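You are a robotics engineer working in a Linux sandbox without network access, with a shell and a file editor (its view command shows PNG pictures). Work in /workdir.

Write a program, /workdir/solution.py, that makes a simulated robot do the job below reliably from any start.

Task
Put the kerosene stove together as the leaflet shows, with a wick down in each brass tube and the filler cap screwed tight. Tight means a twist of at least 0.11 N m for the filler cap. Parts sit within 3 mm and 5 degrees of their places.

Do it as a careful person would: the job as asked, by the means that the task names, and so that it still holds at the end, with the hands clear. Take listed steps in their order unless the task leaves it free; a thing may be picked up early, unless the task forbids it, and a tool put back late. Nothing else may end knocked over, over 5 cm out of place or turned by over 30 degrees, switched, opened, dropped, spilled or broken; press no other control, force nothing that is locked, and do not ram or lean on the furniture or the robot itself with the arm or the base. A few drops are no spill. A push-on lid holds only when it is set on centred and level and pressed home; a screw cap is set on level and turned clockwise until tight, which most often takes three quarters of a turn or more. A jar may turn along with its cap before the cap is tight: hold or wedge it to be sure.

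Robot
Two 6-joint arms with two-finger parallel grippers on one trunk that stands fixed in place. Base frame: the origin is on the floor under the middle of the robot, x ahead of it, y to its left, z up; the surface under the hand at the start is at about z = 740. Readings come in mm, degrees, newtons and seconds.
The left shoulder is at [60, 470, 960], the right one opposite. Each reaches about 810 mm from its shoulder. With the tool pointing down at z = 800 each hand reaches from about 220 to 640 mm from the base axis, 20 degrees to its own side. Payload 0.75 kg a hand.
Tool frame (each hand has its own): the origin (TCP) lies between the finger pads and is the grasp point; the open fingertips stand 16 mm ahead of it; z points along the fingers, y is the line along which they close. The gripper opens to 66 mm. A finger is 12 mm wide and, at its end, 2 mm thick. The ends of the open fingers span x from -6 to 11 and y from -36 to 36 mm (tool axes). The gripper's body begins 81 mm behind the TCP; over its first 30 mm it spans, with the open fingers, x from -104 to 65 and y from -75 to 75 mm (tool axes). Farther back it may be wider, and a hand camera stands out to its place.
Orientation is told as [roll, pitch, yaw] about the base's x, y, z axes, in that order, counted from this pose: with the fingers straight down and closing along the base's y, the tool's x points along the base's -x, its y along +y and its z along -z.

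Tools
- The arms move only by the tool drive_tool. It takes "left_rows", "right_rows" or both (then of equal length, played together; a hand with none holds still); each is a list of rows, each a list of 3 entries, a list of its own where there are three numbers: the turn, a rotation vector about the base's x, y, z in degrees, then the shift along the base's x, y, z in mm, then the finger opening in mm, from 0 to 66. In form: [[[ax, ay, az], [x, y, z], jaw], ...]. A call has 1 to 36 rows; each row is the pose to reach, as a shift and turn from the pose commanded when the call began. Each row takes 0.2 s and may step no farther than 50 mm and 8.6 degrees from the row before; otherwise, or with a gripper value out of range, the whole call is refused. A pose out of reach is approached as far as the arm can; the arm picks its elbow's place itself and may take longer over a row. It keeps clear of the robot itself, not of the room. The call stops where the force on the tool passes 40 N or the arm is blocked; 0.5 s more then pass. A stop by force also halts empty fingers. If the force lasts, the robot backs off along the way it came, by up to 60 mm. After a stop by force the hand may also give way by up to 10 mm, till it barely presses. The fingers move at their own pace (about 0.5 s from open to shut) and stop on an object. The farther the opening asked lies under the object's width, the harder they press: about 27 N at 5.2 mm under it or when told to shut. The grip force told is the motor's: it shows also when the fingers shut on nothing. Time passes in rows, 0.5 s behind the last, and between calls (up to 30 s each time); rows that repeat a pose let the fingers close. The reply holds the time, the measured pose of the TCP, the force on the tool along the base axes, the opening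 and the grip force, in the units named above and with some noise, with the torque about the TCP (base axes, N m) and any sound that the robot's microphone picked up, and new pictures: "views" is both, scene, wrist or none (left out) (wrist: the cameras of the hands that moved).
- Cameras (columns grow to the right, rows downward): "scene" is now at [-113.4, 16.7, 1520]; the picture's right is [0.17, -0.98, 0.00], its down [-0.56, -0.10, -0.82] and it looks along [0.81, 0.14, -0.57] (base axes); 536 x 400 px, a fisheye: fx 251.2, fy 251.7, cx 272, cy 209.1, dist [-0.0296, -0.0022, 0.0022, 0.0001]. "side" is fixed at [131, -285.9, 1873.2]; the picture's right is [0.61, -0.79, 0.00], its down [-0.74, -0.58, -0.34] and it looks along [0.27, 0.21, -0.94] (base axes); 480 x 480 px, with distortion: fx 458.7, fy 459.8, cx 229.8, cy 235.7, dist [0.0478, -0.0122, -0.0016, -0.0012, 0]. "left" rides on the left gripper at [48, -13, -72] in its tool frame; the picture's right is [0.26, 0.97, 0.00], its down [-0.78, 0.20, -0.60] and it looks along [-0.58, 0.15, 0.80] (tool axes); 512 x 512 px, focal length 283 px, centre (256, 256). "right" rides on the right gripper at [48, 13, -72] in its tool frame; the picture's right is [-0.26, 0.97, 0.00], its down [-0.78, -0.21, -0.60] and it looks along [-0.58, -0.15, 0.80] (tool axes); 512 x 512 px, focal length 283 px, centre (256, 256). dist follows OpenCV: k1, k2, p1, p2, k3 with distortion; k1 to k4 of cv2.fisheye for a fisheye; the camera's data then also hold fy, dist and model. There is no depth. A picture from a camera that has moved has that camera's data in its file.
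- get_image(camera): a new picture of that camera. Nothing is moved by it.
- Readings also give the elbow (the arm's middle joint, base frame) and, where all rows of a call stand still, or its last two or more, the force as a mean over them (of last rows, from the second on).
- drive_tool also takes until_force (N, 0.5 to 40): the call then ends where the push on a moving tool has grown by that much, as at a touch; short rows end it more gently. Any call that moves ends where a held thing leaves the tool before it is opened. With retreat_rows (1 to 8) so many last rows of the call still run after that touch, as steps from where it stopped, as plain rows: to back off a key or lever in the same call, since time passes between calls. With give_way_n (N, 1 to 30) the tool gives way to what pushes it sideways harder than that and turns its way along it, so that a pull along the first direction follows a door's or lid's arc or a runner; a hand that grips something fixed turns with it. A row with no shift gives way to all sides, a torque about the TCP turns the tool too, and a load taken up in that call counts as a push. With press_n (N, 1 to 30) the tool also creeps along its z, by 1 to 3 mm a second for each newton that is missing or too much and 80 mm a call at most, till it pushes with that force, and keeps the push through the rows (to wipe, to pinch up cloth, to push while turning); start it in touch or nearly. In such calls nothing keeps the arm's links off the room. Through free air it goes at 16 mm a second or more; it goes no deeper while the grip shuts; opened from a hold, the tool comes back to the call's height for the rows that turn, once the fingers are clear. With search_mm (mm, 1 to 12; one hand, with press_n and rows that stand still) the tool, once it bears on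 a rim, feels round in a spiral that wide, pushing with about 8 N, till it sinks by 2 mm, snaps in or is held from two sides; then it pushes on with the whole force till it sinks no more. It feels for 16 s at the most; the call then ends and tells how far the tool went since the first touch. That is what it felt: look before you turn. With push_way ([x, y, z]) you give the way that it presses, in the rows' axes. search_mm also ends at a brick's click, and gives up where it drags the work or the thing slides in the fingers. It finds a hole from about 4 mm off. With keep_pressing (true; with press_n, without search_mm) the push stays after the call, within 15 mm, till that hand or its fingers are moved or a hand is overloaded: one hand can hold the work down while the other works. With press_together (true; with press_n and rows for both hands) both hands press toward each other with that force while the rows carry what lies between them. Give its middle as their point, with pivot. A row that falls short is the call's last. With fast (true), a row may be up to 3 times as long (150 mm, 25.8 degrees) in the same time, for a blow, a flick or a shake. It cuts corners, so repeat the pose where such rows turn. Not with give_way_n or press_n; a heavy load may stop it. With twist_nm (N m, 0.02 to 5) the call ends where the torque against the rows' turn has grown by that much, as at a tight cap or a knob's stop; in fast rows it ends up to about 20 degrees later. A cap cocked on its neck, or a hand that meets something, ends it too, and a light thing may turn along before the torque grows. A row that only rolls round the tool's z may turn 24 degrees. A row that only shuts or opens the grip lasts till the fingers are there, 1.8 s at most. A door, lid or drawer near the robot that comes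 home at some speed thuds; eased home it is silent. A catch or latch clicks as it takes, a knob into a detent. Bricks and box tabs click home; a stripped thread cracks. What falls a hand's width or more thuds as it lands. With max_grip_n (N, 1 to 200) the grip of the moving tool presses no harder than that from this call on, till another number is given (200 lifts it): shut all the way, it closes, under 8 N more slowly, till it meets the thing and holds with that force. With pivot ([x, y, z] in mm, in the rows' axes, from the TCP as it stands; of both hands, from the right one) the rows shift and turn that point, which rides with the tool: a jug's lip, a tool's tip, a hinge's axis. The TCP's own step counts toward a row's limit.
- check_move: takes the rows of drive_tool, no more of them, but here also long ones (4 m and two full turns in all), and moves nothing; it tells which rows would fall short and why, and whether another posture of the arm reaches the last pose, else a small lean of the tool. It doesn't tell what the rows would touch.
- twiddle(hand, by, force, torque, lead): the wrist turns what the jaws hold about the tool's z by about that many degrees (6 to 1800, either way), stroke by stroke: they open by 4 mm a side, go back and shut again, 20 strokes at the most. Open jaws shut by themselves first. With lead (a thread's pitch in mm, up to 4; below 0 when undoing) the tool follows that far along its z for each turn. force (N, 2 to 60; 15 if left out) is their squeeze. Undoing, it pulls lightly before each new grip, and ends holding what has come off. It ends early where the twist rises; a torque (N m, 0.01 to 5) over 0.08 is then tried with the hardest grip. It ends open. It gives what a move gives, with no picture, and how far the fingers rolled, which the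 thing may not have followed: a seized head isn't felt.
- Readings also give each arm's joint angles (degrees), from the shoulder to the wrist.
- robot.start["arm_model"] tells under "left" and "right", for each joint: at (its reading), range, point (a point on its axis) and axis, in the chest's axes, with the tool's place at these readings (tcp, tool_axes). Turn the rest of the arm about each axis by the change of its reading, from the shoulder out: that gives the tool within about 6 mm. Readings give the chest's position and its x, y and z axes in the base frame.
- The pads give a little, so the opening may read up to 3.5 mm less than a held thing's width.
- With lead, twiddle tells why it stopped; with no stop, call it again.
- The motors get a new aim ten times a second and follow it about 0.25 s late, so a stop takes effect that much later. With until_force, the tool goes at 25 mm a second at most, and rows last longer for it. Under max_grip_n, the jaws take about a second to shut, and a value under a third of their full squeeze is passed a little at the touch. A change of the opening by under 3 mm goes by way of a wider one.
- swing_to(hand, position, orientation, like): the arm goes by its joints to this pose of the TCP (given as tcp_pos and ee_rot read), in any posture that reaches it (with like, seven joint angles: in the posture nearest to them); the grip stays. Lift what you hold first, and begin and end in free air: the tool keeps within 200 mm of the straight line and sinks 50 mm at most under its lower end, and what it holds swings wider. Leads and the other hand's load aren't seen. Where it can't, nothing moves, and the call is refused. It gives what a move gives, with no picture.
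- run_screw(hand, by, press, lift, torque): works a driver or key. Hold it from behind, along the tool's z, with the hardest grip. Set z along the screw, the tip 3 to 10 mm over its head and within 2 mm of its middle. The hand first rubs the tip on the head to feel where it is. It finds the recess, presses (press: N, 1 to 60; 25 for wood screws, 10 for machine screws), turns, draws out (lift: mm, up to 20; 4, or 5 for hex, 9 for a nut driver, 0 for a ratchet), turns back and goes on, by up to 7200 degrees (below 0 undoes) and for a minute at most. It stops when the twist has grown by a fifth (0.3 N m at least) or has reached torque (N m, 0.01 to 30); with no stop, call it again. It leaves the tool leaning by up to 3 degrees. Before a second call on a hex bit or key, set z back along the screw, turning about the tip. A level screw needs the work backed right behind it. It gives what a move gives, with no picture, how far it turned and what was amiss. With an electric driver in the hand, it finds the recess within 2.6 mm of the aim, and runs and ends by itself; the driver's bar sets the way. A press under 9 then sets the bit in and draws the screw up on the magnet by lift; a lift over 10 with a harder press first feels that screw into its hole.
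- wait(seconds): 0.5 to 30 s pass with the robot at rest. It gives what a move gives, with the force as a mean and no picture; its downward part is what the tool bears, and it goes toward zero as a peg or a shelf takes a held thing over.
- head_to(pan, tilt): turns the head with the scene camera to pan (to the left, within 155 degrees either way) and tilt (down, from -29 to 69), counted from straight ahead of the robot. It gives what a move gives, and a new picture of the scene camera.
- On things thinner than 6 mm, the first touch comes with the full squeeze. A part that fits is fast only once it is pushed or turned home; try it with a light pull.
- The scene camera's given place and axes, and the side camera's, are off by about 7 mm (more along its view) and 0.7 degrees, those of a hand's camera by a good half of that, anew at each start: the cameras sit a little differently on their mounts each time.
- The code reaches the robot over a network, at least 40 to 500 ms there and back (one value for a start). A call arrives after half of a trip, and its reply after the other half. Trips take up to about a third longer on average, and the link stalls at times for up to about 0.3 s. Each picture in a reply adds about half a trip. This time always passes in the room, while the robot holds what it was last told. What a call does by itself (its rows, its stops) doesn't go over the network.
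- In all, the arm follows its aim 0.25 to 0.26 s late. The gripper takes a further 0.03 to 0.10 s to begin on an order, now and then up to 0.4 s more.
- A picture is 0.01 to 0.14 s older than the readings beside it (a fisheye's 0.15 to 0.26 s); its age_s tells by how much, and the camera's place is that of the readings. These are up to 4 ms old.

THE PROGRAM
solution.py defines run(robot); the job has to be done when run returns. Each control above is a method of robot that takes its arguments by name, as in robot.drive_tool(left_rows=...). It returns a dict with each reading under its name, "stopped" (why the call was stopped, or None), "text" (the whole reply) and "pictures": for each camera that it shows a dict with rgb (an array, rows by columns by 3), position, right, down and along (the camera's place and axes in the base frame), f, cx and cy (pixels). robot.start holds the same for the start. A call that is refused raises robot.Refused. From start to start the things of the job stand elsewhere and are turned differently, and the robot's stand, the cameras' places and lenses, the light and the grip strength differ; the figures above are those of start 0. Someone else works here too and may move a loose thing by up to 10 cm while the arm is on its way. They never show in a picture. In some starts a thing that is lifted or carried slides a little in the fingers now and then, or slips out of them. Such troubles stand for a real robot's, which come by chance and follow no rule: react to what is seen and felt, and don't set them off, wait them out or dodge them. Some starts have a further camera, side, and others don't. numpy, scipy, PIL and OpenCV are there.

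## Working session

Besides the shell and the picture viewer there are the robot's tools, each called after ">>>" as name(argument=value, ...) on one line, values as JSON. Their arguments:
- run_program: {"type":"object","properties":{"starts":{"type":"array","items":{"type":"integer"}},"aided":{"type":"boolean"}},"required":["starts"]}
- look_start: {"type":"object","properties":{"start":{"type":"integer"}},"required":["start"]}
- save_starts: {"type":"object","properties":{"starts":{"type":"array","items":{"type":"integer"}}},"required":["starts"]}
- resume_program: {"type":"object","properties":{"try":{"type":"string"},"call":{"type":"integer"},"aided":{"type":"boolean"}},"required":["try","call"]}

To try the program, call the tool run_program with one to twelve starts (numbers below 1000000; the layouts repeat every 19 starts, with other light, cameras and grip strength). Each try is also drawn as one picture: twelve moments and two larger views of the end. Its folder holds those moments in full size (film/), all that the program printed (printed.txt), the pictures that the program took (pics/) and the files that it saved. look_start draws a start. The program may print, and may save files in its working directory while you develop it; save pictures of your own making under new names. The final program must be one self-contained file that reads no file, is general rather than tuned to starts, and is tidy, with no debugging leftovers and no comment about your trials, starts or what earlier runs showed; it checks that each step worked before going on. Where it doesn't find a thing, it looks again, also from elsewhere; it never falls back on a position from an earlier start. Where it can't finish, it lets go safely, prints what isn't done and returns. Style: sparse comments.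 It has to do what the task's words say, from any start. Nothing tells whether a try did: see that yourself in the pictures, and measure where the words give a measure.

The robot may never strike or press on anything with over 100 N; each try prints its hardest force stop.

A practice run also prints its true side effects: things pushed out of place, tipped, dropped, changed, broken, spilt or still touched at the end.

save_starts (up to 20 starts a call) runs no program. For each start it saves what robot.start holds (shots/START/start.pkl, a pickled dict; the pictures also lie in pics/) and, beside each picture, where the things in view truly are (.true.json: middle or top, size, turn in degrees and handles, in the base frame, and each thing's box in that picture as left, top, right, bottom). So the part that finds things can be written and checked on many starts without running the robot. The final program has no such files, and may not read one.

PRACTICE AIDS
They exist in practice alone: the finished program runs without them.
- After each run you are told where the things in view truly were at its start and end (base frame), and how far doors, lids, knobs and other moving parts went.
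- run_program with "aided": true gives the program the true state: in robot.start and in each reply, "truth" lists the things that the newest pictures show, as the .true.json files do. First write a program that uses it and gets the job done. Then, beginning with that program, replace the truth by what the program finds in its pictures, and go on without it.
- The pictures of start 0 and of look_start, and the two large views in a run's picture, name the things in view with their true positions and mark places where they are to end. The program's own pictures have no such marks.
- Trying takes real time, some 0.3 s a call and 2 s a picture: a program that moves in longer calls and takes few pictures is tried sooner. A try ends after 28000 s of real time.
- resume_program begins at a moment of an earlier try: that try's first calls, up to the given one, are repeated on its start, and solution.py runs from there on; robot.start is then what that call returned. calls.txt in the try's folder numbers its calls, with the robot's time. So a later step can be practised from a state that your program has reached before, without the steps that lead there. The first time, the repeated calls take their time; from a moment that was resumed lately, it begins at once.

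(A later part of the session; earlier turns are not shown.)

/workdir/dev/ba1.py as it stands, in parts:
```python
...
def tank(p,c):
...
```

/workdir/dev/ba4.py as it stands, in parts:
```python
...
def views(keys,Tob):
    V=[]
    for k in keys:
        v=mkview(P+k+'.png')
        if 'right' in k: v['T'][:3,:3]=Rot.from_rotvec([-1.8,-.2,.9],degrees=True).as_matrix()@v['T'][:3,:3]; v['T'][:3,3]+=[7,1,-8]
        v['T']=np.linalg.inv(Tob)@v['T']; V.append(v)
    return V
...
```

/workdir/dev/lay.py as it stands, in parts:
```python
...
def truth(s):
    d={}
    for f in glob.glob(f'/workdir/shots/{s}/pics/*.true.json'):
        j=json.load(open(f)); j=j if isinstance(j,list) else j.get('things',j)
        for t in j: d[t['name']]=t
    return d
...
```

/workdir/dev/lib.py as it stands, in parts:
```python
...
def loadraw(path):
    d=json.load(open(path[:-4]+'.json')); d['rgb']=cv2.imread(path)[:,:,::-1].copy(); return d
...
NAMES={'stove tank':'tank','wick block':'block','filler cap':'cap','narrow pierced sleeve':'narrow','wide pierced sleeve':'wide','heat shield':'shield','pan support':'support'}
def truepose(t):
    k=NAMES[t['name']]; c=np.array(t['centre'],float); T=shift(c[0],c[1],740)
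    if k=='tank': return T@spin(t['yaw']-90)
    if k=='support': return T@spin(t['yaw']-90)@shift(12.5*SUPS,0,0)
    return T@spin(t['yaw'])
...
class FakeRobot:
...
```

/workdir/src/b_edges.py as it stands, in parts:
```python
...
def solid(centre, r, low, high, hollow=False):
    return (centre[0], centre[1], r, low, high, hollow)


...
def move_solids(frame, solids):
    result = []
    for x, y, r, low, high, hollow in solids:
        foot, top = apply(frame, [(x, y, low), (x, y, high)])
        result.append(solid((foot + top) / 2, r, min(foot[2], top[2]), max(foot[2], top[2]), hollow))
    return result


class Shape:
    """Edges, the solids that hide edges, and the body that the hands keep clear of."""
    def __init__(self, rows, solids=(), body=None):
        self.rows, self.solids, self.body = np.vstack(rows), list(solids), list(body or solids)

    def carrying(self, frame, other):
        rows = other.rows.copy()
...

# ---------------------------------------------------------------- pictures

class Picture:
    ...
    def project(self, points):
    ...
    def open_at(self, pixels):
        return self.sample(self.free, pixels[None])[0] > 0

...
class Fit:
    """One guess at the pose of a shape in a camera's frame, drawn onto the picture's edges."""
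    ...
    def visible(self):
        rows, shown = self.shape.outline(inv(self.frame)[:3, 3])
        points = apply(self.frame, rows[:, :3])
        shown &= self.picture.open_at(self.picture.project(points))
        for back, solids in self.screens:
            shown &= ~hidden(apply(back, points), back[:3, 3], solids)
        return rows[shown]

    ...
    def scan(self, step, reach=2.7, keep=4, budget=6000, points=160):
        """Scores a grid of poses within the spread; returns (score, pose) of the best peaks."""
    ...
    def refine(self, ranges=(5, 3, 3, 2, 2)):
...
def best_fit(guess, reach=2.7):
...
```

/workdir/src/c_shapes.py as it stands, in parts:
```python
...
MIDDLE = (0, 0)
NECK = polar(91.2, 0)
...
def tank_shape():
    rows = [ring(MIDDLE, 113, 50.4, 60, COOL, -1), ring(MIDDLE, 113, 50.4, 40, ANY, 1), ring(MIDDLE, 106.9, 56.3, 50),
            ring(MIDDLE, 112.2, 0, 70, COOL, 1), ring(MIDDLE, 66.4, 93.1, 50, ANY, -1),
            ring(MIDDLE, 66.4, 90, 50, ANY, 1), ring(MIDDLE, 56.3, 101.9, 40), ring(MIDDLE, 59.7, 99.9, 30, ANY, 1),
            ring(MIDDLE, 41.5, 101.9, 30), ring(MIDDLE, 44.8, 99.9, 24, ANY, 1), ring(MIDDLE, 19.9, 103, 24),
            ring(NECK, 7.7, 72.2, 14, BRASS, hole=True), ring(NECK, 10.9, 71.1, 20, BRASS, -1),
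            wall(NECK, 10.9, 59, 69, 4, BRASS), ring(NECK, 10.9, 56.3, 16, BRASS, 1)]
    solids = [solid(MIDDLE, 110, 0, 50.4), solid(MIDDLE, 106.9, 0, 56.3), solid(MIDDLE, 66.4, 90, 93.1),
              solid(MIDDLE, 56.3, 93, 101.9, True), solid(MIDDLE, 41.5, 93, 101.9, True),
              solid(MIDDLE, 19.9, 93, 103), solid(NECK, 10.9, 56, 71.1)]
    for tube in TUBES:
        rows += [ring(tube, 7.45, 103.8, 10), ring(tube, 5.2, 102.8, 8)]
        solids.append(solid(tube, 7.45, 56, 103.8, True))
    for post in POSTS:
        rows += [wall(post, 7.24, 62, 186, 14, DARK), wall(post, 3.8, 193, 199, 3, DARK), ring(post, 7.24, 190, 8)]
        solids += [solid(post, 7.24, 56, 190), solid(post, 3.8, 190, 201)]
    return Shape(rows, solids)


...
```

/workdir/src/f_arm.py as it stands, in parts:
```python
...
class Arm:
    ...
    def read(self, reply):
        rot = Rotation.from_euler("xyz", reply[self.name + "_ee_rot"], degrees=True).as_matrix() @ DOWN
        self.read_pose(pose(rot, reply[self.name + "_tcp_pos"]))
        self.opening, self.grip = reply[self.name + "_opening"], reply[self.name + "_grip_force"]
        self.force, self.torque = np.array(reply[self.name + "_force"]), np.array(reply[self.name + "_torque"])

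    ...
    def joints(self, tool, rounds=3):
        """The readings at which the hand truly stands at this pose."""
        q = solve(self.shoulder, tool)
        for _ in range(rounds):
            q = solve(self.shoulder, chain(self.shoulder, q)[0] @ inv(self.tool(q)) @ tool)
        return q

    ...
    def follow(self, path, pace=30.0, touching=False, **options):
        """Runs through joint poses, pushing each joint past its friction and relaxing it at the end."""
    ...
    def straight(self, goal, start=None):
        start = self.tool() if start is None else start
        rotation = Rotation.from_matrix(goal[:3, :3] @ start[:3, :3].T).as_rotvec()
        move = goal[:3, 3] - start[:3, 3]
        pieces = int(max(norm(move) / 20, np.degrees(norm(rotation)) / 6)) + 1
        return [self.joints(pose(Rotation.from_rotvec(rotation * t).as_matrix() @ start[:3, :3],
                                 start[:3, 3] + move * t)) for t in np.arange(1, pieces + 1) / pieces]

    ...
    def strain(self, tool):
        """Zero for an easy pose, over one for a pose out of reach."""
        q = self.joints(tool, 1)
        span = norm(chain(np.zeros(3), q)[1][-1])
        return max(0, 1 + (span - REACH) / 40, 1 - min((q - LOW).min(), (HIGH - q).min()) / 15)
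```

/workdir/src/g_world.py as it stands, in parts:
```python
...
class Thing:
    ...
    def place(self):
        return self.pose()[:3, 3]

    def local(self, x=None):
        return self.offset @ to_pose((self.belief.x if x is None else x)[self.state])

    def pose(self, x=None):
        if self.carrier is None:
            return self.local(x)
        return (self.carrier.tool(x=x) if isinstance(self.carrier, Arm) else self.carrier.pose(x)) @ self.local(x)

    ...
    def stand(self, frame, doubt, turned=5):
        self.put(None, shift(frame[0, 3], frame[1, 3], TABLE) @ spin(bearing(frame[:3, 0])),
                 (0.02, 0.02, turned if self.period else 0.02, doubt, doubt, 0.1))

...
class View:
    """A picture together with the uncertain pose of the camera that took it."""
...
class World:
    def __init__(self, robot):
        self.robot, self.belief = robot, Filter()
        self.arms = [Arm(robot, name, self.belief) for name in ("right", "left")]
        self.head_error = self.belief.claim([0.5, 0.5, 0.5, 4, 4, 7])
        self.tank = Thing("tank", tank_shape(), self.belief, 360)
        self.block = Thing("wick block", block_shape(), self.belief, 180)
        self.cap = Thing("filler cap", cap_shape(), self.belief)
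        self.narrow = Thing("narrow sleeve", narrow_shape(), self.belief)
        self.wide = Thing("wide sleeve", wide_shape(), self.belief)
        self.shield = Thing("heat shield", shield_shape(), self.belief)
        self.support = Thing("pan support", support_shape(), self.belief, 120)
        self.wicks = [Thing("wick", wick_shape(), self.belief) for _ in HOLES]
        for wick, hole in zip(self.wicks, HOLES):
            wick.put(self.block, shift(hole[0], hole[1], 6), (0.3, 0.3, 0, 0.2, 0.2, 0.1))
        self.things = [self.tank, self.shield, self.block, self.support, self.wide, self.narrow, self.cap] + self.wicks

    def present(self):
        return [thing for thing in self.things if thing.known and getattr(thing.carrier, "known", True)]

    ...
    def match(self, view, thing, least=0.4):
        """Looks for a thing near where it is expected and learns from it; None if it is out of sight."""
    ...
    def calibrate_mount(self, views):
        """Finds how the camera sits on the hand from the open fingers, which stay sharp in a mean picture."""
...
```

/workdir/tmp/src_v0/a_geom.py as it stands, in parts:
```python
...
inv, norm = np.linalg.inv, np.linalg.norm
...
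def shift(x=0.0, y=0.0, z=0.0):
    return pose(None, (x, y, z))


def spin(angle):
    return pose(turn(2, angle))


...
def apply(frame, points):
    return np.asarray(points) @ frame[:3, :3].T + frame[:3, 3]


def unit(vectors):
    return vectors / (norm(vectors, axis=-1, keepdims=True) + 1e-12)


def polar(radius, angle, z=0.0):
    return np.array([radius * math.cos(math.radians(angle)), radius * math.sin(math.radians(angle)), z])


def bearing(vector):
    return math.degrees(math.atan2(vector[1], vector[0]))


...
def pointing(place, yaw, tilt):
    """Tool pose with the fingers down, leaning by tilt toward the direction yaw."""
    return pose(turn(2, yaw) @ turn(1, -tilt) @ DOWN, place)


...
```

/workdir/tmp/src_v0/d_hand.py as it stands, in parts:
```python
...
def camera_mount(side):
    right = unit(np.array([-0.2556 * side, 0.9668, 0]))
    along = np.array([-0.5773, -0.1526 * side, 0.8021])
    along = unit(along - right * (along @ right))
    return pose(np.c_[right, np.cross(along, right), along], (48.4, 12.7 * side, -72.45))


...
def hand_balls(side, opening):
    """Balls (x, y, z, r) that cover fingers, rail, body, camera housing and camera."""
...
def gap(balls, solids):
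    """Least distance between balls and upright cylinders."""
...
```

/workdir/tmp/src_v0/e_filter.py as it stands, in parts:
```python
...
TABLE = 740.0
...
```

View /workdir/start0/pics/000_scene.png

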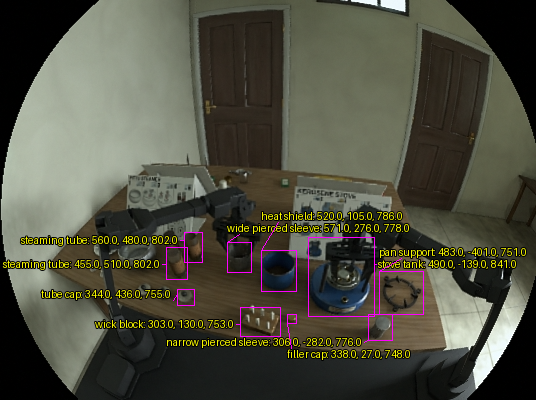

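```bash
cd /workdir; grep -il "drag\|post" dev/*.py tmp/*.py runs/*/solution.py 2>/dev/null; ls runs/012_start0 | head -20; grep -il "drag\|tow" runs/*/log.txt runs/*/printed.txt; cat dev/p1.py | head -60
```

```text
runs/005_start0/solution.py
runs/006_start0/solution.py
runs/008_start1/solution.py
runs/009_start1/solution.py
runs/010_start0/solution.py
runs/010_start1/solution.py
runs/011_start10/solution.py
runs/011_start13/solution.py
runs/011_start16/solution.py
runs/011_start2/solution.py
runs/011_start4/solution.py
runs/011_start7/solution.py
runs/012_start0/solution.py
runs/012_start8/solution.py
runs/013_start0/solution.py
runs/013_start5/solution.py
runs/013_start8/solution.py
runs/014_start11/solution.py
runs/014_start14/solution.py
runs/014_start8/solution.py
runs/015_start14/solution.py
runs/015_start5/solution.py
runs/015_start8/solution.py
runs/016_start14/solution.py
runs/016_start5/solution.py
runs/016_start8/solution.py
runs/017_start5/solution.py
calls.txt
film
film.png
log.txt
pics
printed.txt
solution.py
v0007.jpg
v0009.jpg
v0011.jpg
v0013.jpg
v0015.jpg
v0017.jpg
v0024.jpg
v0027.jpg
v0029.jpg
v0033.jpg
v0039.jpg
v0045.jpg
v0052.jpg
runs/005_start0/printed.txt
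runs/006_start0/printed.txt
PAD=np.array([3.5,0,7.])
def grasp(point,yaw,tilt): return pointing(point,yaw,tilt)@shift(*-PAD)
def ST(a,goal=None):
    return 'op %.1f grip %.0f F%s T%s'%(a.opening,a.grip,a.force,(100*a.torque).round())+(' miss %s'%(a.tool()[:3,3]-goal[:3,3]) if goal is not None else '')
def pick(W,a,th,G,opening,also=()):
    a.jaw=opening
    goal=lambda: th.pose()@G
    seen=th.carrier or th
    W.travel(a,goal()@shift(z=-70)); v=W.view(a); W.match(v,seen,.3)
    W.travel(a,shift(z=25)@goal()); v=W.view(a); W.match(v,seen,.3)
    a.settle(shift(z=20)@goal())
    a.follow(a.straight(goal()),10); LOG('down',ST(a,goal())); a.settle(goal(),.8,2); LOG('down',ST(a,goal()))
    v=W.view(a); W.match(v,seen,.3); LOG('seen',ST(a,goal()))
    a.set_jaw(0); LOG('shut',ST(a,goal()))
    off=inv(a.tool())@th.pose(); off[1,3]=inv(G)[1,3]
    th.put(a,off,(2,2,2*(th.period>0),1,1,1)); a.held=th
    a.follow(a.straight(shift(z=45)@a.tool()),15); LOG('lifted',ST(a))
    v=W.view(a); W.match(v,th,.3); LOG('in hand',to_vector(G@th.local()),'lean',lean(th.pose()),TRUTH(th.name)[:1],th.place)
def hover(W,a,th,seat,h):
    goal=lambda h: shift(z=h)@W.tank.pose()@seat@inv(th.local())
    for k,hh in enumerate(h):
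        if k==0: W.travel(a,goal(hh))
        else: a.settle(goal(hh))
        v=W.view(a); W.match(v,W.tank); th.doubt((.5,.5,.5,.2,.2,.2)); W.match(v,th,.3); LOG('hover',hh,ST(a,goal(hh)),'in hand',to_vector(th.local()))
    a.settle(goal(h[-1]),.5); LOG('settled',ST(a,goal(h[-1])))
    return goal
def run(robot):
    robot=SPY[0]=Spy(robot); W=Motion(robot); aided_start(W); R,L=W.arms
    a=min(W.arms,key=lambda a:norm(apply(W.tank.pose(),NECK)-a.shoulder)); calibrate(W,a)
    cap=W.cap; cap.offset=shift(*cap.place)@spin(bearing(cap.place-a.shoulder)); W.belief.x[cap.state]=0
    G=grasp((0,0,11),0,10)
    pick(W,a,cap,G,48)
    seat=shift(*NECK)@shift(z=72)@spin(180+20)
    goal=hover(W,a,cap,seat,(40,8))
    for h in(2,-2,-5,-8):
        a.follow(a.straight(goal(h)),5,True); LOG('press',h,ST(a,goal(0)))
    v=W.view(a); W.match(v,W.tank); LOG(TRUTH('filler'),cap.place)
    G=inv(cap.local())
    for k in range(10):
        base=W.tank.pose()@seat@shift(z=(a.tool()@inv(G))[2,3]-(740+72))
        st=a.follow([a.joints(shift(z=-2)@base@spin(-t)@G) for t in range(5,51,5)],40,True,twist_nm=.2)
        LOG('stroke',k,st,ST(a,base@spin(-50)@G),'turn',bearing((inv(base)@a.tool()@inv(G))[:3,0]),'z',(a.tool()@inv(G))[2,3])
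        a.set_jaw(40)
        a.follow([a.joints(base@spin(-t)@G) for t in range(40,-1,-10)],40); a.settle(base@G,.8,2)
        v=W.view(a); W.match(v,W.tank); LOG(TRUTH('filler'),TRUTH('tank'))
        if st: break
        a.set_jaw(0)
    a.set_jaw(42); a.held=None; cap.put(W.tank,seat@shift(z=-10),(0,0,0,0,0,0)); a.follow(a.straight(shift(z=60)@a.tool())); W.match(W.view(a),W.tank); W.park(a)
```

```bash
cd /workdir; cat runs/006_start0/printed.txt | head -40; tail -40 runs/006_start0/solution.py; cat runs/016_start5/log.txt | head -70
```

```text
at [454.1, -220.2, 915.8] [0.6, -0.6, 0.2] [-0.7, 0.2, 1.8] [-0.04, 0.02, -0.08] 65.8 0.0 [([490.0, -139.0, 841.0], -84.0, 0)]
shut [454.3, -220.1, 915.0] [0.6, -0.6, 0.2] [1.2, 1.4, 7.4] [0.16, 0.15, -0.01] 14.9 27.6 [([490.0, -139.0, 841.0], -84.0, 0)]
drag [452.4, -220.0, 915.1] [0.5, -1.8, -0.8] [7.1, -0.9, 5.3] [0.16, -0.13, -0.03] 14.9 27.3 [([490.0, -139.0, 841.0], -84.0, 0)]
drag [441.4, -217.0, 914.6] [0.2, -1.2, -1.6] [7.0, -2.2, 5.5] [0.25, 0.02, -0.06] 14.7 27.3 [([483.0, -138.0, 841.0], -87.0, 0)]
drag [423.1, -202.5, 914.4] [0.1, -1.0, -0.8] [5.6, -1.2, 5.1] [0.13, 0.05, 0.09] 14.7 27.0 [([473.0, -128.0, 841.0], -93.0, 0)]
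drag [410.1, -193.9, 913.9] [0.0, -0.9, -1.0] [4.5, -2.8, 5.3] [0.21, -0.03, 0.07] 14.7 27.0 [([466.0, -124.0, 841.0], -97.0, 0)]
drag [395.0, -182.3, 913.8] [0.0, -0.9, -0.9] [5.4, -1.0, 5.8] [0.15, 0.04, 0.0] 14.7 26.9 [([458.0, -117.0, 841.0], -102.0, 0)]
drag [383.0, -172.8, 913.6] [0.0, -1.0, -1.3] [5.2, -2.1, 3.9] [0.22, 0.05, -0.04] 14.5 27.1 [([451.0, -112.0, 841.0], -105.0, 0)]
drag [369.5, -162.5, 913.4] [-0.1, -1.0, -1.2] [5.3, -1.1, 3.4] [0.14, 0.03, -0.01] 14.7 26.8 [([443.0, -107.0, 841.0], -110.0, 0)]
drag [356.6, -152.0, 913.3] [-0.1, -1.0, -1.2] [6.5, -2.1, 4.6] [0.2, 0.0, -0.03] 14.7 26.9 [([435.0, -102.0, 841.0], -114.0, 0)]
down [356.5, -152.0, 913.3] [0.0, -1.1, -1.2] [6.0, -1.1, 5.0] [0.16, 0.03, -0.02] 14.7 27.2 [([435.0, -102.0, 841.0], -114.0, 0)]
open [344.9, -142.8, 911.8] [0.1, -0.7, 0.4] [1.1, 0.7, 0.6] [-0.07, 0.01, 0.0] 49.9 0.1 [([435.0, -102.0, 841.0], -114.0, 0)]
up [344.8, -142.4, 1023.0] [-0.9, 0.2, 0.3] [-0.3, 0.9, -1.5] [0.02, -0.02, 0.02] 49.9 0.1 [([435.0, -102.0, 841.0], -114.0, 0)]
        s.r=robot; s.last=robot.start; s.log=[]; s.jaw={'left':66,'right':66}
    def call(s,name,**k):
        t=time.time()
        o=getattr(s.r,name)(**k)
        if 'left_tcp_pos' in o: s.last=o
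        s.log.append((name,k,o))
        if o.get('stopped'): print('STOP',name,o['stopped'])
        return o
    def pose(s,h): return rpy(s.last[h+'_ee_rot']),np.array(s.last[h+'_tcp_pos'])
    def go(s,h,p,R,jaw=None,step=35,views=None,hold=1,**k):
        if jaw is not None: s.jaw[h]=jaw
        Rc,pc=s.pose(h)
        d=np.array(p)-pc; w=Rot.from_matrix(R@Rc.T).as_rotvec(degrees=True)
        n=int(max(1,np.ceil(np.linalg.norm(d)/step),np.ceil(np.linalg.norm(w)/7)))
        rows=[[(w*i/n).tolist(),(d*i/n).tolist(),s.jaw[h]] for i in range(1,n+1)]
        rows+=[rows[-1]]*hold
        if views: k['views']=views
        return s.call('drive_tool',**{h+'_rows':rows},**k)
    def look(s,h,tgt,dist,r,off=(0,0,0)):
        R=rpy(r); cam=np.array(tgt)-R@CAMA[h]*dist+np.array(off)
        p=cam-R@CAMP[h]
        s.go(h,p,R)
        o=s.call('get_image',camera=h)
        print(len(s.log),h,'want',p.round(1),r,'got',s.last[h+'_tcp_pos'],s.last[h+'_ee_rot'],s.last[h+'_force'])
    def save(s): pickle.dump((s.r.start,s.log),open('log.pkl','wb'))
def run(robot):
    b=B(robot)
    def tank(): return [(t['centre'],t['yaw'],t['tilt']) for t in b.call('get_image',camera='scene')['truth'] if t['name']=='stove tank']
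    def rep(s): print(s,b.last['right_tcp_pos'],b.last['right_ee_rot'],b.last['right_force'],b.last['right_torque'],b.last['right_opening'],b.last['right_grip_force'],tank())
    b.go('right',[453,-222,1010],rpy([0,0,0]))
    b.go('right',[453,-222,910],rpy([0,0,0]),views='wrist',step=20); rep('at')
    b.call('drive_tool',right_rows=[[[0,0,0],[0,0,0],0]]*4,views='wrist'); rep('shut')
    for i in range(8):
        b.call('drive_tool',right_rows=[[[0,0,0],[-3.5*k,2.5*k,0],0] for k in (1,2,3,4,4,4)]); rep('drag')
    for i in range(0):
        b.call('drive_tool',right_rows=[[[0,0,0],[0,0,2*k],0] for k in (1,2,3,4,4,4)]); rep('lift')
    b.call('drive_tool',right_rows=[[[0,0,0],[0,0,0],0] for k in (1,2,3,4,4,4)]); rep('down')
    b.call('drive_tool',right_rows=[[[0,0,0],[0,0,0],50]]*4); rep('open')
    b.call('drive_tool',right_rows=[[[0,0,0],[0,0,30*k],50] for k in (1,2,3,4)]); rep('up')
    b.save()
[5] PLAN pan support (np.float64(0.2802603087313018), 'right', (1, 0, 30), (0.2038872583034208, 0, 6.7000000000000455), (np.float64(0.076373050427881), 0, 31.266345995968766))
[7]   see tank ok 0.67/3 n535 [ 3.   0.6  1.  -1.9 21.6  2.7]
[7]   see heat shield ok 0.69/0 n182 [-0.  -0.   0.2 -3.4 -0.5 -0.1]
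[7]   see wick block ok 0.57/0 n125 [ 0.  -0.   0.2  1.1 -1.2 -0.1]
[7]   see pan support ok 0.63/1 n124 [ 0.  -0.   0.7  4.7 -3.4 -0.2]
[7]   see filler cap ok 0.51/0 n54 [-0.  -0.  -0.1 -2.3 -1.5  0. ]
[9]   see tank ok 0.68/3 n500 [-0.  -0.   0.1 -2.2  2.1 -0.7]
[9]   see heat shield ok 0.77/1 n197 [ 0.  -0.   0.1 -0.3 -0.4 -0.1]
[9]   see wide sleeve ok 0.72/0 n132 [-0.1  0.   0.1 -0.9  1.5 -0.4]
[9]   see narrow sleeve ok 0.64/0 n81 [-0.  -0.   0.  -2.4 -0.4 -0. ]
[11] mount True [-0.1  0.1 -0.1  0.5  2.3  1. ]
[11]   see tank ok 0.71/3 n505 [-0.  -0.1  0.3  2.2 -0.4 -0.9]
[11]   see pan support ok 0.62/4 n148 [-0.1  0.2 -0.  -0.7 -0.   1. ]
[13]   see tank ok 0.73/0 n481 [ 0.  -0.  -0.1 -0.2 -0.1 -0.3]
[13]   see heat shield ok 0.76/0 n133 [-0.  -0.  -0.   0.   0.1 -0.2]
[13]   see pan support ok 0.65/1 n63 [-0.   0.  -0.1 -0.3  0.3  0.1]
[13]   see filler cap NO 0.41/0 n44 [-0.   0.   0.   0.2  0.1  0. ]
[15]   see pan support ok 0.51/2 n155 [-0.   0.1  0.1 -2.   2.4  0.3]
[17]   see pan support ok 0.47/0 n110 [ 0.   0.   0.   0.1  0.2 -0. ]
[23] down op 51.7 grip 0 F[-1.3 -0.4  0.1] T[ 1. -4. -3.] miss [-1.1 -0.1 -1.1]
[25] down op 51.7 grip 0 F[ 1.2  0.1 -1.5] T[ 2. -3. -3.] miss [-0.4 -0.2  0.1]
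[26]   see pan support ok 0.42/0 n98 [-0.  -0.   0.   0.  -0.2 -0.2]
[26] seen op 51.7 grip 0 F[ 1.2  0.1 -1.5] T[ 2. -3. -3.] miss [-0.1 -0.4  0.4]
[27] shut op 35.7 grip 28 F[ 1.4  1.6 -0.1] T[27. 10.  1.] miss [-0.1  0.3  0.4]
[28] lifted op 35.7 grip 28 F[ 1.6  0.9 -5.7] T[15.  7. -4.]
[29]   see pan support ok 0.66/0 n73 [-0.7 -0.1  0.2  0.1 -0.9 -0.1]
[29] in hand [-0.7 -0.1  0.  -0.3 -0.8 -0.5] lean 0.3922386142038576 [([485.0, -349.0, 790.0], 166.0, 1, [778.0, 803.0])] [ 488.1 -334.5  778.7]
[37]   see tank ok 0.55/1 n383 [ 0.  -0.  -0.1 -1.   0.6 -0.1]
[37]   see pan support ok 0.66/1 n71 [0.1 0.2 0.1 0.  0.1 0.4]
[37] hover 35 op 35.7 grip 28 F[-4.1 -4.3 -3.7] T[-8. 20.  4.] miss [-0.4  0.7 -1.1] in hand [ 90.  155.7   1.    2.9 -60.6  16.4]
[41]   see tank ok 0.55/1 n364 [-0.  -0.1  0.   0.1  0.2 -0.2]
[41]   see pan support ok 0.65/0 n71 [0.  0.1 0.  0.  0.  0.1]
[41] hover 20 op 35.7 grip 28 F[ 4.1  4.5 -2.3] T[-10.  18.   3.] miss [ 0.3 -0.1 -1.2] in hand [ 90.1 155.8   1.    2.9 -60.6  16.3]
[41] settled op 35.7 grip 28 F[ 4.1  4.5 -2.3] T[-10.  18.   3.] miss [ 0.3 -0.1 -1.2]
[42] in 9 op 35.7 grip 28 F[-0.6 -1.  -3.9] T[-8.  7. -4.] miss [ 0.5 -0.6  9.9]
[43] in -2 op 35.7 grip 28 F[-1.1 -3.  -3.5] T[-6. 14.  4.] miss [0.8 0.1 0.3]
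[44]   see pan support ok 0.65/0 n70 [-0.1  0.2  0.1  0.  -0.1  0.2]
[44] rel [-0.2  0.3 -0.  -1.1  0.2  0.4] [([476.0, -78.0, 941.0], -91.0, 0, [930.0, 953.0])]
[48]   see tank ok 0.54/1 n626 [-0.  -0.2 -0.1  1.1  0.4 -0.3]
[48]   see pan support ok 0.63/0 n173 [-0.5  0.1  0.  -0.3 -0.  -0.3]
[48] SEATED [-0.5  0.1  0.  -0.2 -0.  -0.3] [([476.0, -78.0, 941.0], -91.0, 0, [930.0, 952.0])] [([463.0, -77.0, 841.0], -91.0, 0, [740.0, 942.0])]
```

```bash
cd /workdir; python3 - <<'E'
import re
p='src/g_world.py'; s=open(p).read()
s=s.replace('tank_shape(), self.belief, 360)','tank_shape(), self.belief, 120)')
open(p,'w').write(s)
p='src/c_shapes.py'; s=open(p).read()
s=s.replace('''    solids = [solid(MIDDLE, 110, 0, 50.4), solid(MIDDLE, 106.9, 0, 56.3), solid(MIDDLE, 66.4, 90, 93.1),
              solid(MIDDLE, 56.3, 93, 101.9, True), solid(MIDDLE, 41.5, 93, 101.9, True),
              solid(MIDDLE, 19.9, 93, 103), solid(NECK, 10.9, 56, 71.1)]
''','''    deck = [solid(MIDDLE, 106.9, 0, 56.3), solid(NECK, 10.9, 56, 71.1)]
    solids = [solid(MIDDLE, 110, 0, 50.4), solid(MIDDLE, 66.4, 90, 93.1), solid(MIDDLE, 56.3, 93, 101.9, True),
              solid(MIDDLE, 41.5, 93, 101.9, True), solid(MIDDLE, 19.9, 93, 103)]
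''').replace('''        solids += [solid(post, 7.24, 56, 190), solid(post, 3.8, 190, 201)]
    return Shape(rows, solids)''','''        solids += [solid(post, 7.24, 56, 190), solid(post, 3.8, 190, 201)]
    return Shape(rows, deck + solids, solids)''')
open(p,'w').write(s)
E
cat > src/h_motion.py <<'E'
# ---------------------------------------------------------------- moving among the things

CLUTTER = 130  # no way across the table goes lower than this, as not all that stands there is known


class Trouble(Exception):
    """A step did not work."""


def load_balls(frame, shape):
    points = [(x, y, 0) + polar(r, angle, z) for x, y, r, low, high, _ in shape.body
              for z in (low, high) for angle in range(0, 360, 20 if r > 20 else 90)]
    return np.pad(apply(frame, points), ((0, 0), (0, 1)))


def raised(frame, height):
    return shift(z=max(height - frame[2, 3], 0)) @ frame


def clearance(frame, balls, solids):
    return gap(np.c_[apply(frame, balls[:, :3]), balls[:, 3]], solids)


class Motion(World):
    def __init__(self, robot):
        super().__init__(robot)
        self.bounds = []

    def obstacles(self, *ignored, floor=-6):
        solids = [solid(MIDDLE, 3000, 0, TABLE + floor)] + self.bounds
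        for thing in self.present():
            if thing not in ignored and thing.carrier not in self.arms + list(ignored):
                solids += move_solids(thing.pose(), thing.shape.body)
        return np.array(solids)

    def room_for(self, thing, frame):
        """How far a thing standing at this pose would be from the others."""
        balls = [(x, y, z, r) for x, y, r, _, _, _ in thing.shape.body for z in (0, 50)]
        return clearance(frame, np.array(balls), self.obstacles(thing, floor=-500))

    def route(self, arm, goal):
        """The lowest way to a pose that is clear: up, across by the joints, and down."""
        balls, start, solids = hand_balls(arm.side, arm.opening), arm.tool(), self.obstacles()
        if arm.held:
            balls = np.vstack([balls, load_balls(arm.held.local(), arm.held.shape)])
        high = solids if norm((goal - start)[:2, 3]) < 80 else self.obstacles(floor=CLUTTER)

        def room(path, among=solids):
            return min(clearance(arm.tool(q), balls, among) for q in path)

        ends, options = min(room([arm.q, arm.joints(goal)]), 8), []
        for height in np.arange(max(start[2, 3], goal[2, 3]), 1200, 20):
            up, down = arm.straight(raised(start, height)), arm.straight(goal, raised(goal, height))
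            over = arm.joints(raised(goal, height))
            across = list(np.linspace(up[-1], over, int(np.abs(over - up[-1]).max() / 3) + 2))
            options.append((min(room(across, high) - 20, room(up + down) - ends + 2), up + [over] + down))
            if options[-1][0] >= 0:
                break
        spare, path = max(options, key=lambda option: option[0])
        if spare < -12:
            raise Trouble("no clear way for the %s arm" % arm.name)
        return path

    @staticmethod
    def move(arm, path, *how):
        stopped = arm.follow(path, *how)
        if stopped:
            raise Trouble("the %s arm was stopped: %s" % (arm.name, stopped))

    def travel(self, arm, goal):
        for other in self.arms:
            if other is not arm:
                self.park(other)
        self.move(arm, self.route(arm, goal))

    def park(self, arm):
        if arm.tool()[1, 3] * arm.side > -490 or arm.tool()[2, 3] < 1050:
            self.move(arm, self.route(arm, pointing((330, -arm.side * 520, 1080), 0, 10)))

    def vantage(self, arm, target, distance, swing=0.0):
        """A pose in reach from which the hand's camera sees a place from that far, or as near as can be."""
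        solids, balls = self.obstacles(floor=CLUTTER), hand_balls(arm.side, 66)
        for farther, tilt in itertools.product(range(0, 600, 25), (0, 12, 24, 36)):
            tool = pointing((0, 0, 0), bearing(target - arm.shoulder) + swing, tilt)
            sight = tool @ camera_mount(arm.side)
            tool[:3, 3] = target - apply(sight, unit(np.array([0, -0.25, 1])) * (distance + farther))
            if arm.strain(tool) < 0.8 and clearance(tool, balls, solids) > 35:
                return tool
        raise Trouble("the %s arm cannot look there" % arm.name)


E
cat > src/i_search.py <<'E'
# ---------------------------------------------------------------- finding things

WORK_AREA = (220, 740), (-565, 605)


class Search(Motion):
    def sweep(self, view, thing):
        """Poses on the table at which a picture may show a thing, the likeliest first."""
        camera, peaks, fits = view.camera(self.belief.x), [], []
        back, tile = inv(camera), (camera[2, 3] - TABLE) / 6
        thing.carrier = None
        guess = self.guess(view, thing)
        guess.spread = np.diag([0, 0, 0, tile / 2, tile / 2, 0]) ** 2
        for x, y in itertools.product(*(np.arange(low + tile / 2, high, tile) for low, high in WORK_AREA)):
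            if view.picture.open_at(view.picture.project(apply(back, [(x, y, TABLE)])))[0]:
                for angle in range(0, thing.period or 1, 20):
                    guess.frame = back @ shift(x, y, TABLE) @ spin(angle)
                    peaks += guess.scan(2.5 if thing.period else 1.5, 1.15, 1, points=80)
        spread = np.diag([0.1, 0.1, 8 if thing.period else 0, 8, 8, 1]) ** 2
        for _, peak in sorted(peaks, key=lambda peak: -peak[0]):
            if len(fits) < 16 and self.room_for(thing, camera @ peak) > -12:
                fits.append(Fit(view.picture, guess.shape, peak, spread, True, guess.screens).refine((3, 2, 2)))
        fits.sort(key=lambda fit: -fit.support / max(fit.count, 0.45 * len(guess.shape.rows)))
        frames = [camera @ fit.frame for fit in fits if fit.score > 0.2]
        return [frame for i, frame in enumerate(frames) if all(norm((frame - f)[:2, 3]) > 30 for f in frames[:i])]

    def recognize(self, view, thing, frame):
        """Tries a thing in all its turns near a pose; keeps it there if the picture shows it."""
        fits = []
        for angle in range(0, thing.period or 1, 20):
            thing.stand(frame @ spin(angle), 12, 8)
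            guess = self.guess(view, thing)
            if len(guess.visible()) > 0.3 * len(thing.shape.rows):
                fits.append((best_fit(guess), angle))
        thing.known = False
        if not fits:
            return False
        best, angle = max(fits, key=lambda pair: pair[0].score)
        sides = []
        for side in range(0, 360, thing.period or 360):
            fit = copy.copy(best)
            fit.prior, fit.frame = best.prior @ spin(side), best.frame @ spin(side)
            sides.append((fit.refine((2, 2)).support, side))
        thing.stand(frame @ spin(angle + max(sides)[1]), 12, 8)
        thing.known = bool(self.match(view, thing, 0.45))
        return thing.known

    def lookout(self, place, distance, swing=0.0):
        """A picture of a place, by the nearer of the empty hands."""
        arm = min(self.arms, key=lambda arm: norm(place - arm.shoulder) + 1000 * (arm.held is not None))
        arm.jaw = arm.jaw if arm.held else 66
        self.travel(arm, self.vantage(arm, place, distance, swing))
        return self.view(arm)

    def overview(self):
        for arm in self.arms:
            self.park(arm)
        return View(self.robot.head_to(pan=0, tilt=48)["pictures"]["scene"], error=self.head_error)

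    def find(self, thing, overview=None):
        """Takes a close look at each place that the head's camera, and then a hand's, suggests."""
        thing.known = False
        spots = [np.array([x, y, TABLE]) for y in (0, -250, 250, -480, 480) for x in (380, 580)]
        for spot in [None] + spots:
            view = (overview or self.overview()) if spot is None else self.lookout(spot, 420)
            for frame in self.sweep(view, thing)[:3]:
                thing.stand(frame, 12)
                target = thing.place + (0, 0, thing.shape.height / 2)
                if self.recognize(self.lookout(target, 220 + thing.shape.height / 2), thing, frame):
                    return
        raise Trouble("the %s is nowhere to be seen" % thing.name)

    def look(self, arm, *needed):
        """Checks the things that the hand is to work on, and those that stand near it."""
        view, tool = self.view(arm), arm.tool()[:3, 3]
        for thing in self.present():
            if thing not in needed and thing.carrier is None and norm((thing.place - tool)[:2]) < 250:
                if len(self.guess(view, thing).visible()) > 0.45 * len(thing.shape.rows):
                    thing.known = bool(self.match(view, thing, 0.25))
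                    if not thing.known:
                        raise Trouble("the %s has been moved" % thing.name)
        for thing in needed:
            if self.match(view, thing, 0.3) is False:
                thing.known = False
                raise Trouble("the %s is not where it was" % thing.name)
        return view

    def calibrate(self, arm):
        """Learns the errors of an arm and its camera from several views of the table."""
        views, arm.jaw = [], 66
        for distance, swing in ((330, 0), (280, 35), (280, -35), (240, 0)):
            self.travel(arm, self.vantage(arm, self.tank.place + (0, 0, 90), distance, swing))
            views.append(self.view(arm))
            if len(views) == 3:
                self.calibrate_mount(views)
            for thing in self.present():
                if thing.carrier is None and thing is not self.tank:
                    if len(self.guess(views[-1], thing).visible()) > 40:
                        self.match(views[-1], thing, 0.5)
            if not self.match(views[-1], self.tank):
                self.find(self.tank)

    def survey(self):
        for arm in self.arms:
            self.move(arm, [arm.joints(pointing((*arm.tool()[:2, 3], 1060), 0, 10))])
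        overview = self.overview()
        for thing in self.things[:7]:
            self.find(thing, overview)
            if thing is self.tank:
                self.bounds.append(solid(thing.place + (500, 0, 0), 300, 0, TABLE + 270))  # the leaflet
        last = max(self.things[:7], key=lambda thing: thing.place[1])
        self.bounds.append(solid((400, last.place[1] + 3085), 3000, 0, TABLE + CLUTTER))  # other people's things
        for arm in self.arms:
            self.calibrate(arm)


E
python3 - <<'E'
p='/workdir/src/b_edges.py'; s=open(p).read()
s=s.replace('''list(solids), list(body or solids)
''','''list(solids), list(body or solids)
        self.height = self.rows[:, 2].max()
''')
open(p,'w').write(s)
E
cat > tmp/t8.py <<'E'
exec(open('/workdir/dev/lib.py').read())
sys.path.insert(0,'/workdir/dev'); import lay
runs=sorted(glob.glob('/workdir/runs/011*'))+['/workdir/runs/008_start1']+['/workdir/runs/'+r for r in('013_start0','013_start8','013_start5','014_start14','014_start11')]
for run in runs[int(sys.argv[1])::2]:
    n=int(run.split('start')[1]); p=[f for f in sorted(glob.glob(run+'/pics/*scene.png'))][1]
    W=Search(FakeRobot(n)); v=View(loadraw(p),error=W.head_error); tr={NAMES[k]:truepose(t) for k,t in lay.truth(n).items() if k in NAMES}
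    o='%2d '%n; t0=time.time()
    for k in('tank','shield','block','support','wide','narrow','cap'):
        th=getattr(W,k); c=W.sweep(v,th)
        d=[norm((T-tr[k])[:2,3]) for T in c]; good=[i for i,x in enumerate(d) if x<35]
        o+='%s %s/%d d%.0f | '%(k[:3],good[0] if good else '-',len(c),d[good[0]] if good else 0)
        if good: th.stand(c[good[0]],5)
    print(o,round(time.time()-t0),flush=True)
E
(python3 tmp/t8.py 0 > tmp/o0.txt 2>&1 &  python3 tmp/t8.py 1 > tmp/o1.txt 2>&1; wait); cat tmp/o0.txt tmp/o1.txt
```

```text
10 tan 0/1 d11 | shi 0/6 d9 | blo 0/4 d7 | sup 0/1 d12 | wid 0/11 d6 | nar 0/11 d8 | cap 0/1 d4 |  11
16 tan 0/1 d5 | shi 0/5 d2 | blo 0/5 d2 | sup 0/1 d8 | wid 0/10 d3 | nar 0/11 d3 | cap 0/2 d1 |  9
 4 tan 0/2 d22 | shi 0/4 d23 | blo 0/3 d18 | sup 0/1 d20 | wid 0/8 d26 | nar 0/7 d19 | cap 0/1 d14 |  10
 1 tan 0/4 d14 | shi 0/5 d18 | blo 0/2 d18 | sup 0/2 d12 | wid 0/11 d21 | nar 0/11 d13 | cap 0/2 d21 |  10
 8 tan 0/2 d14 | shi 0/3 d14 | blo 0/2 d11 | sup 0/2 d14 | wid 0/8 d16 | nar 0/8 d8 | cap 0/2 d9 |  10
14 tan 0/1 d10 | shi 0/8 d8 | blo 0/3 d7 | sup 0/1 d8 | wid 0/8 d10 | nar 0/8 d8 | cap 0/1 d10 |  10
13 tan 0/3 d13 | shi 0/3 d11 | blo 0/3 d9 | sup 0/1 d18 | wid 0/7 d10 | nar 0/9 d14 | cap 0/2 d14 |  10
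 2 tan 0/3 d9 | shi 0/5 d11 | blo 0/3 d6 | sup 0/2 d12 | wid 0/10 d9 | nar 0/4 d5 | cap 0/2 d3 |  10
 7 tan 0/3 d10 | shi 0/5 d9 | blo 0/3 d10 | sup 0/2 d2 | wid 0/10 d14 | nar 0/9 d9 | cap 0/2 d5 |  11
 0 tan 0/4 d4 | shi 0/5 d7 | blo 0/4 d6 | sup 0/5 d3 | wid 0/12 d9 | nar 0/11 d4 | cap 0/2 d6 |  10
 5 tan 0/1 d11 | shi 0/5 d6 | blo 0/4 d5 | sup 0/1 d14 | wid 0/10 d5 | nar 0/6 d8 | cap 0/1 d10 |  10
11 tan 0/1 d12 | shi 0/5 d9 | blo 0/3 d8 | sup 0/2 d12 | wid 0/6 d8 | nar 0/8 d11 | cap 0/2 d9 |  10
```

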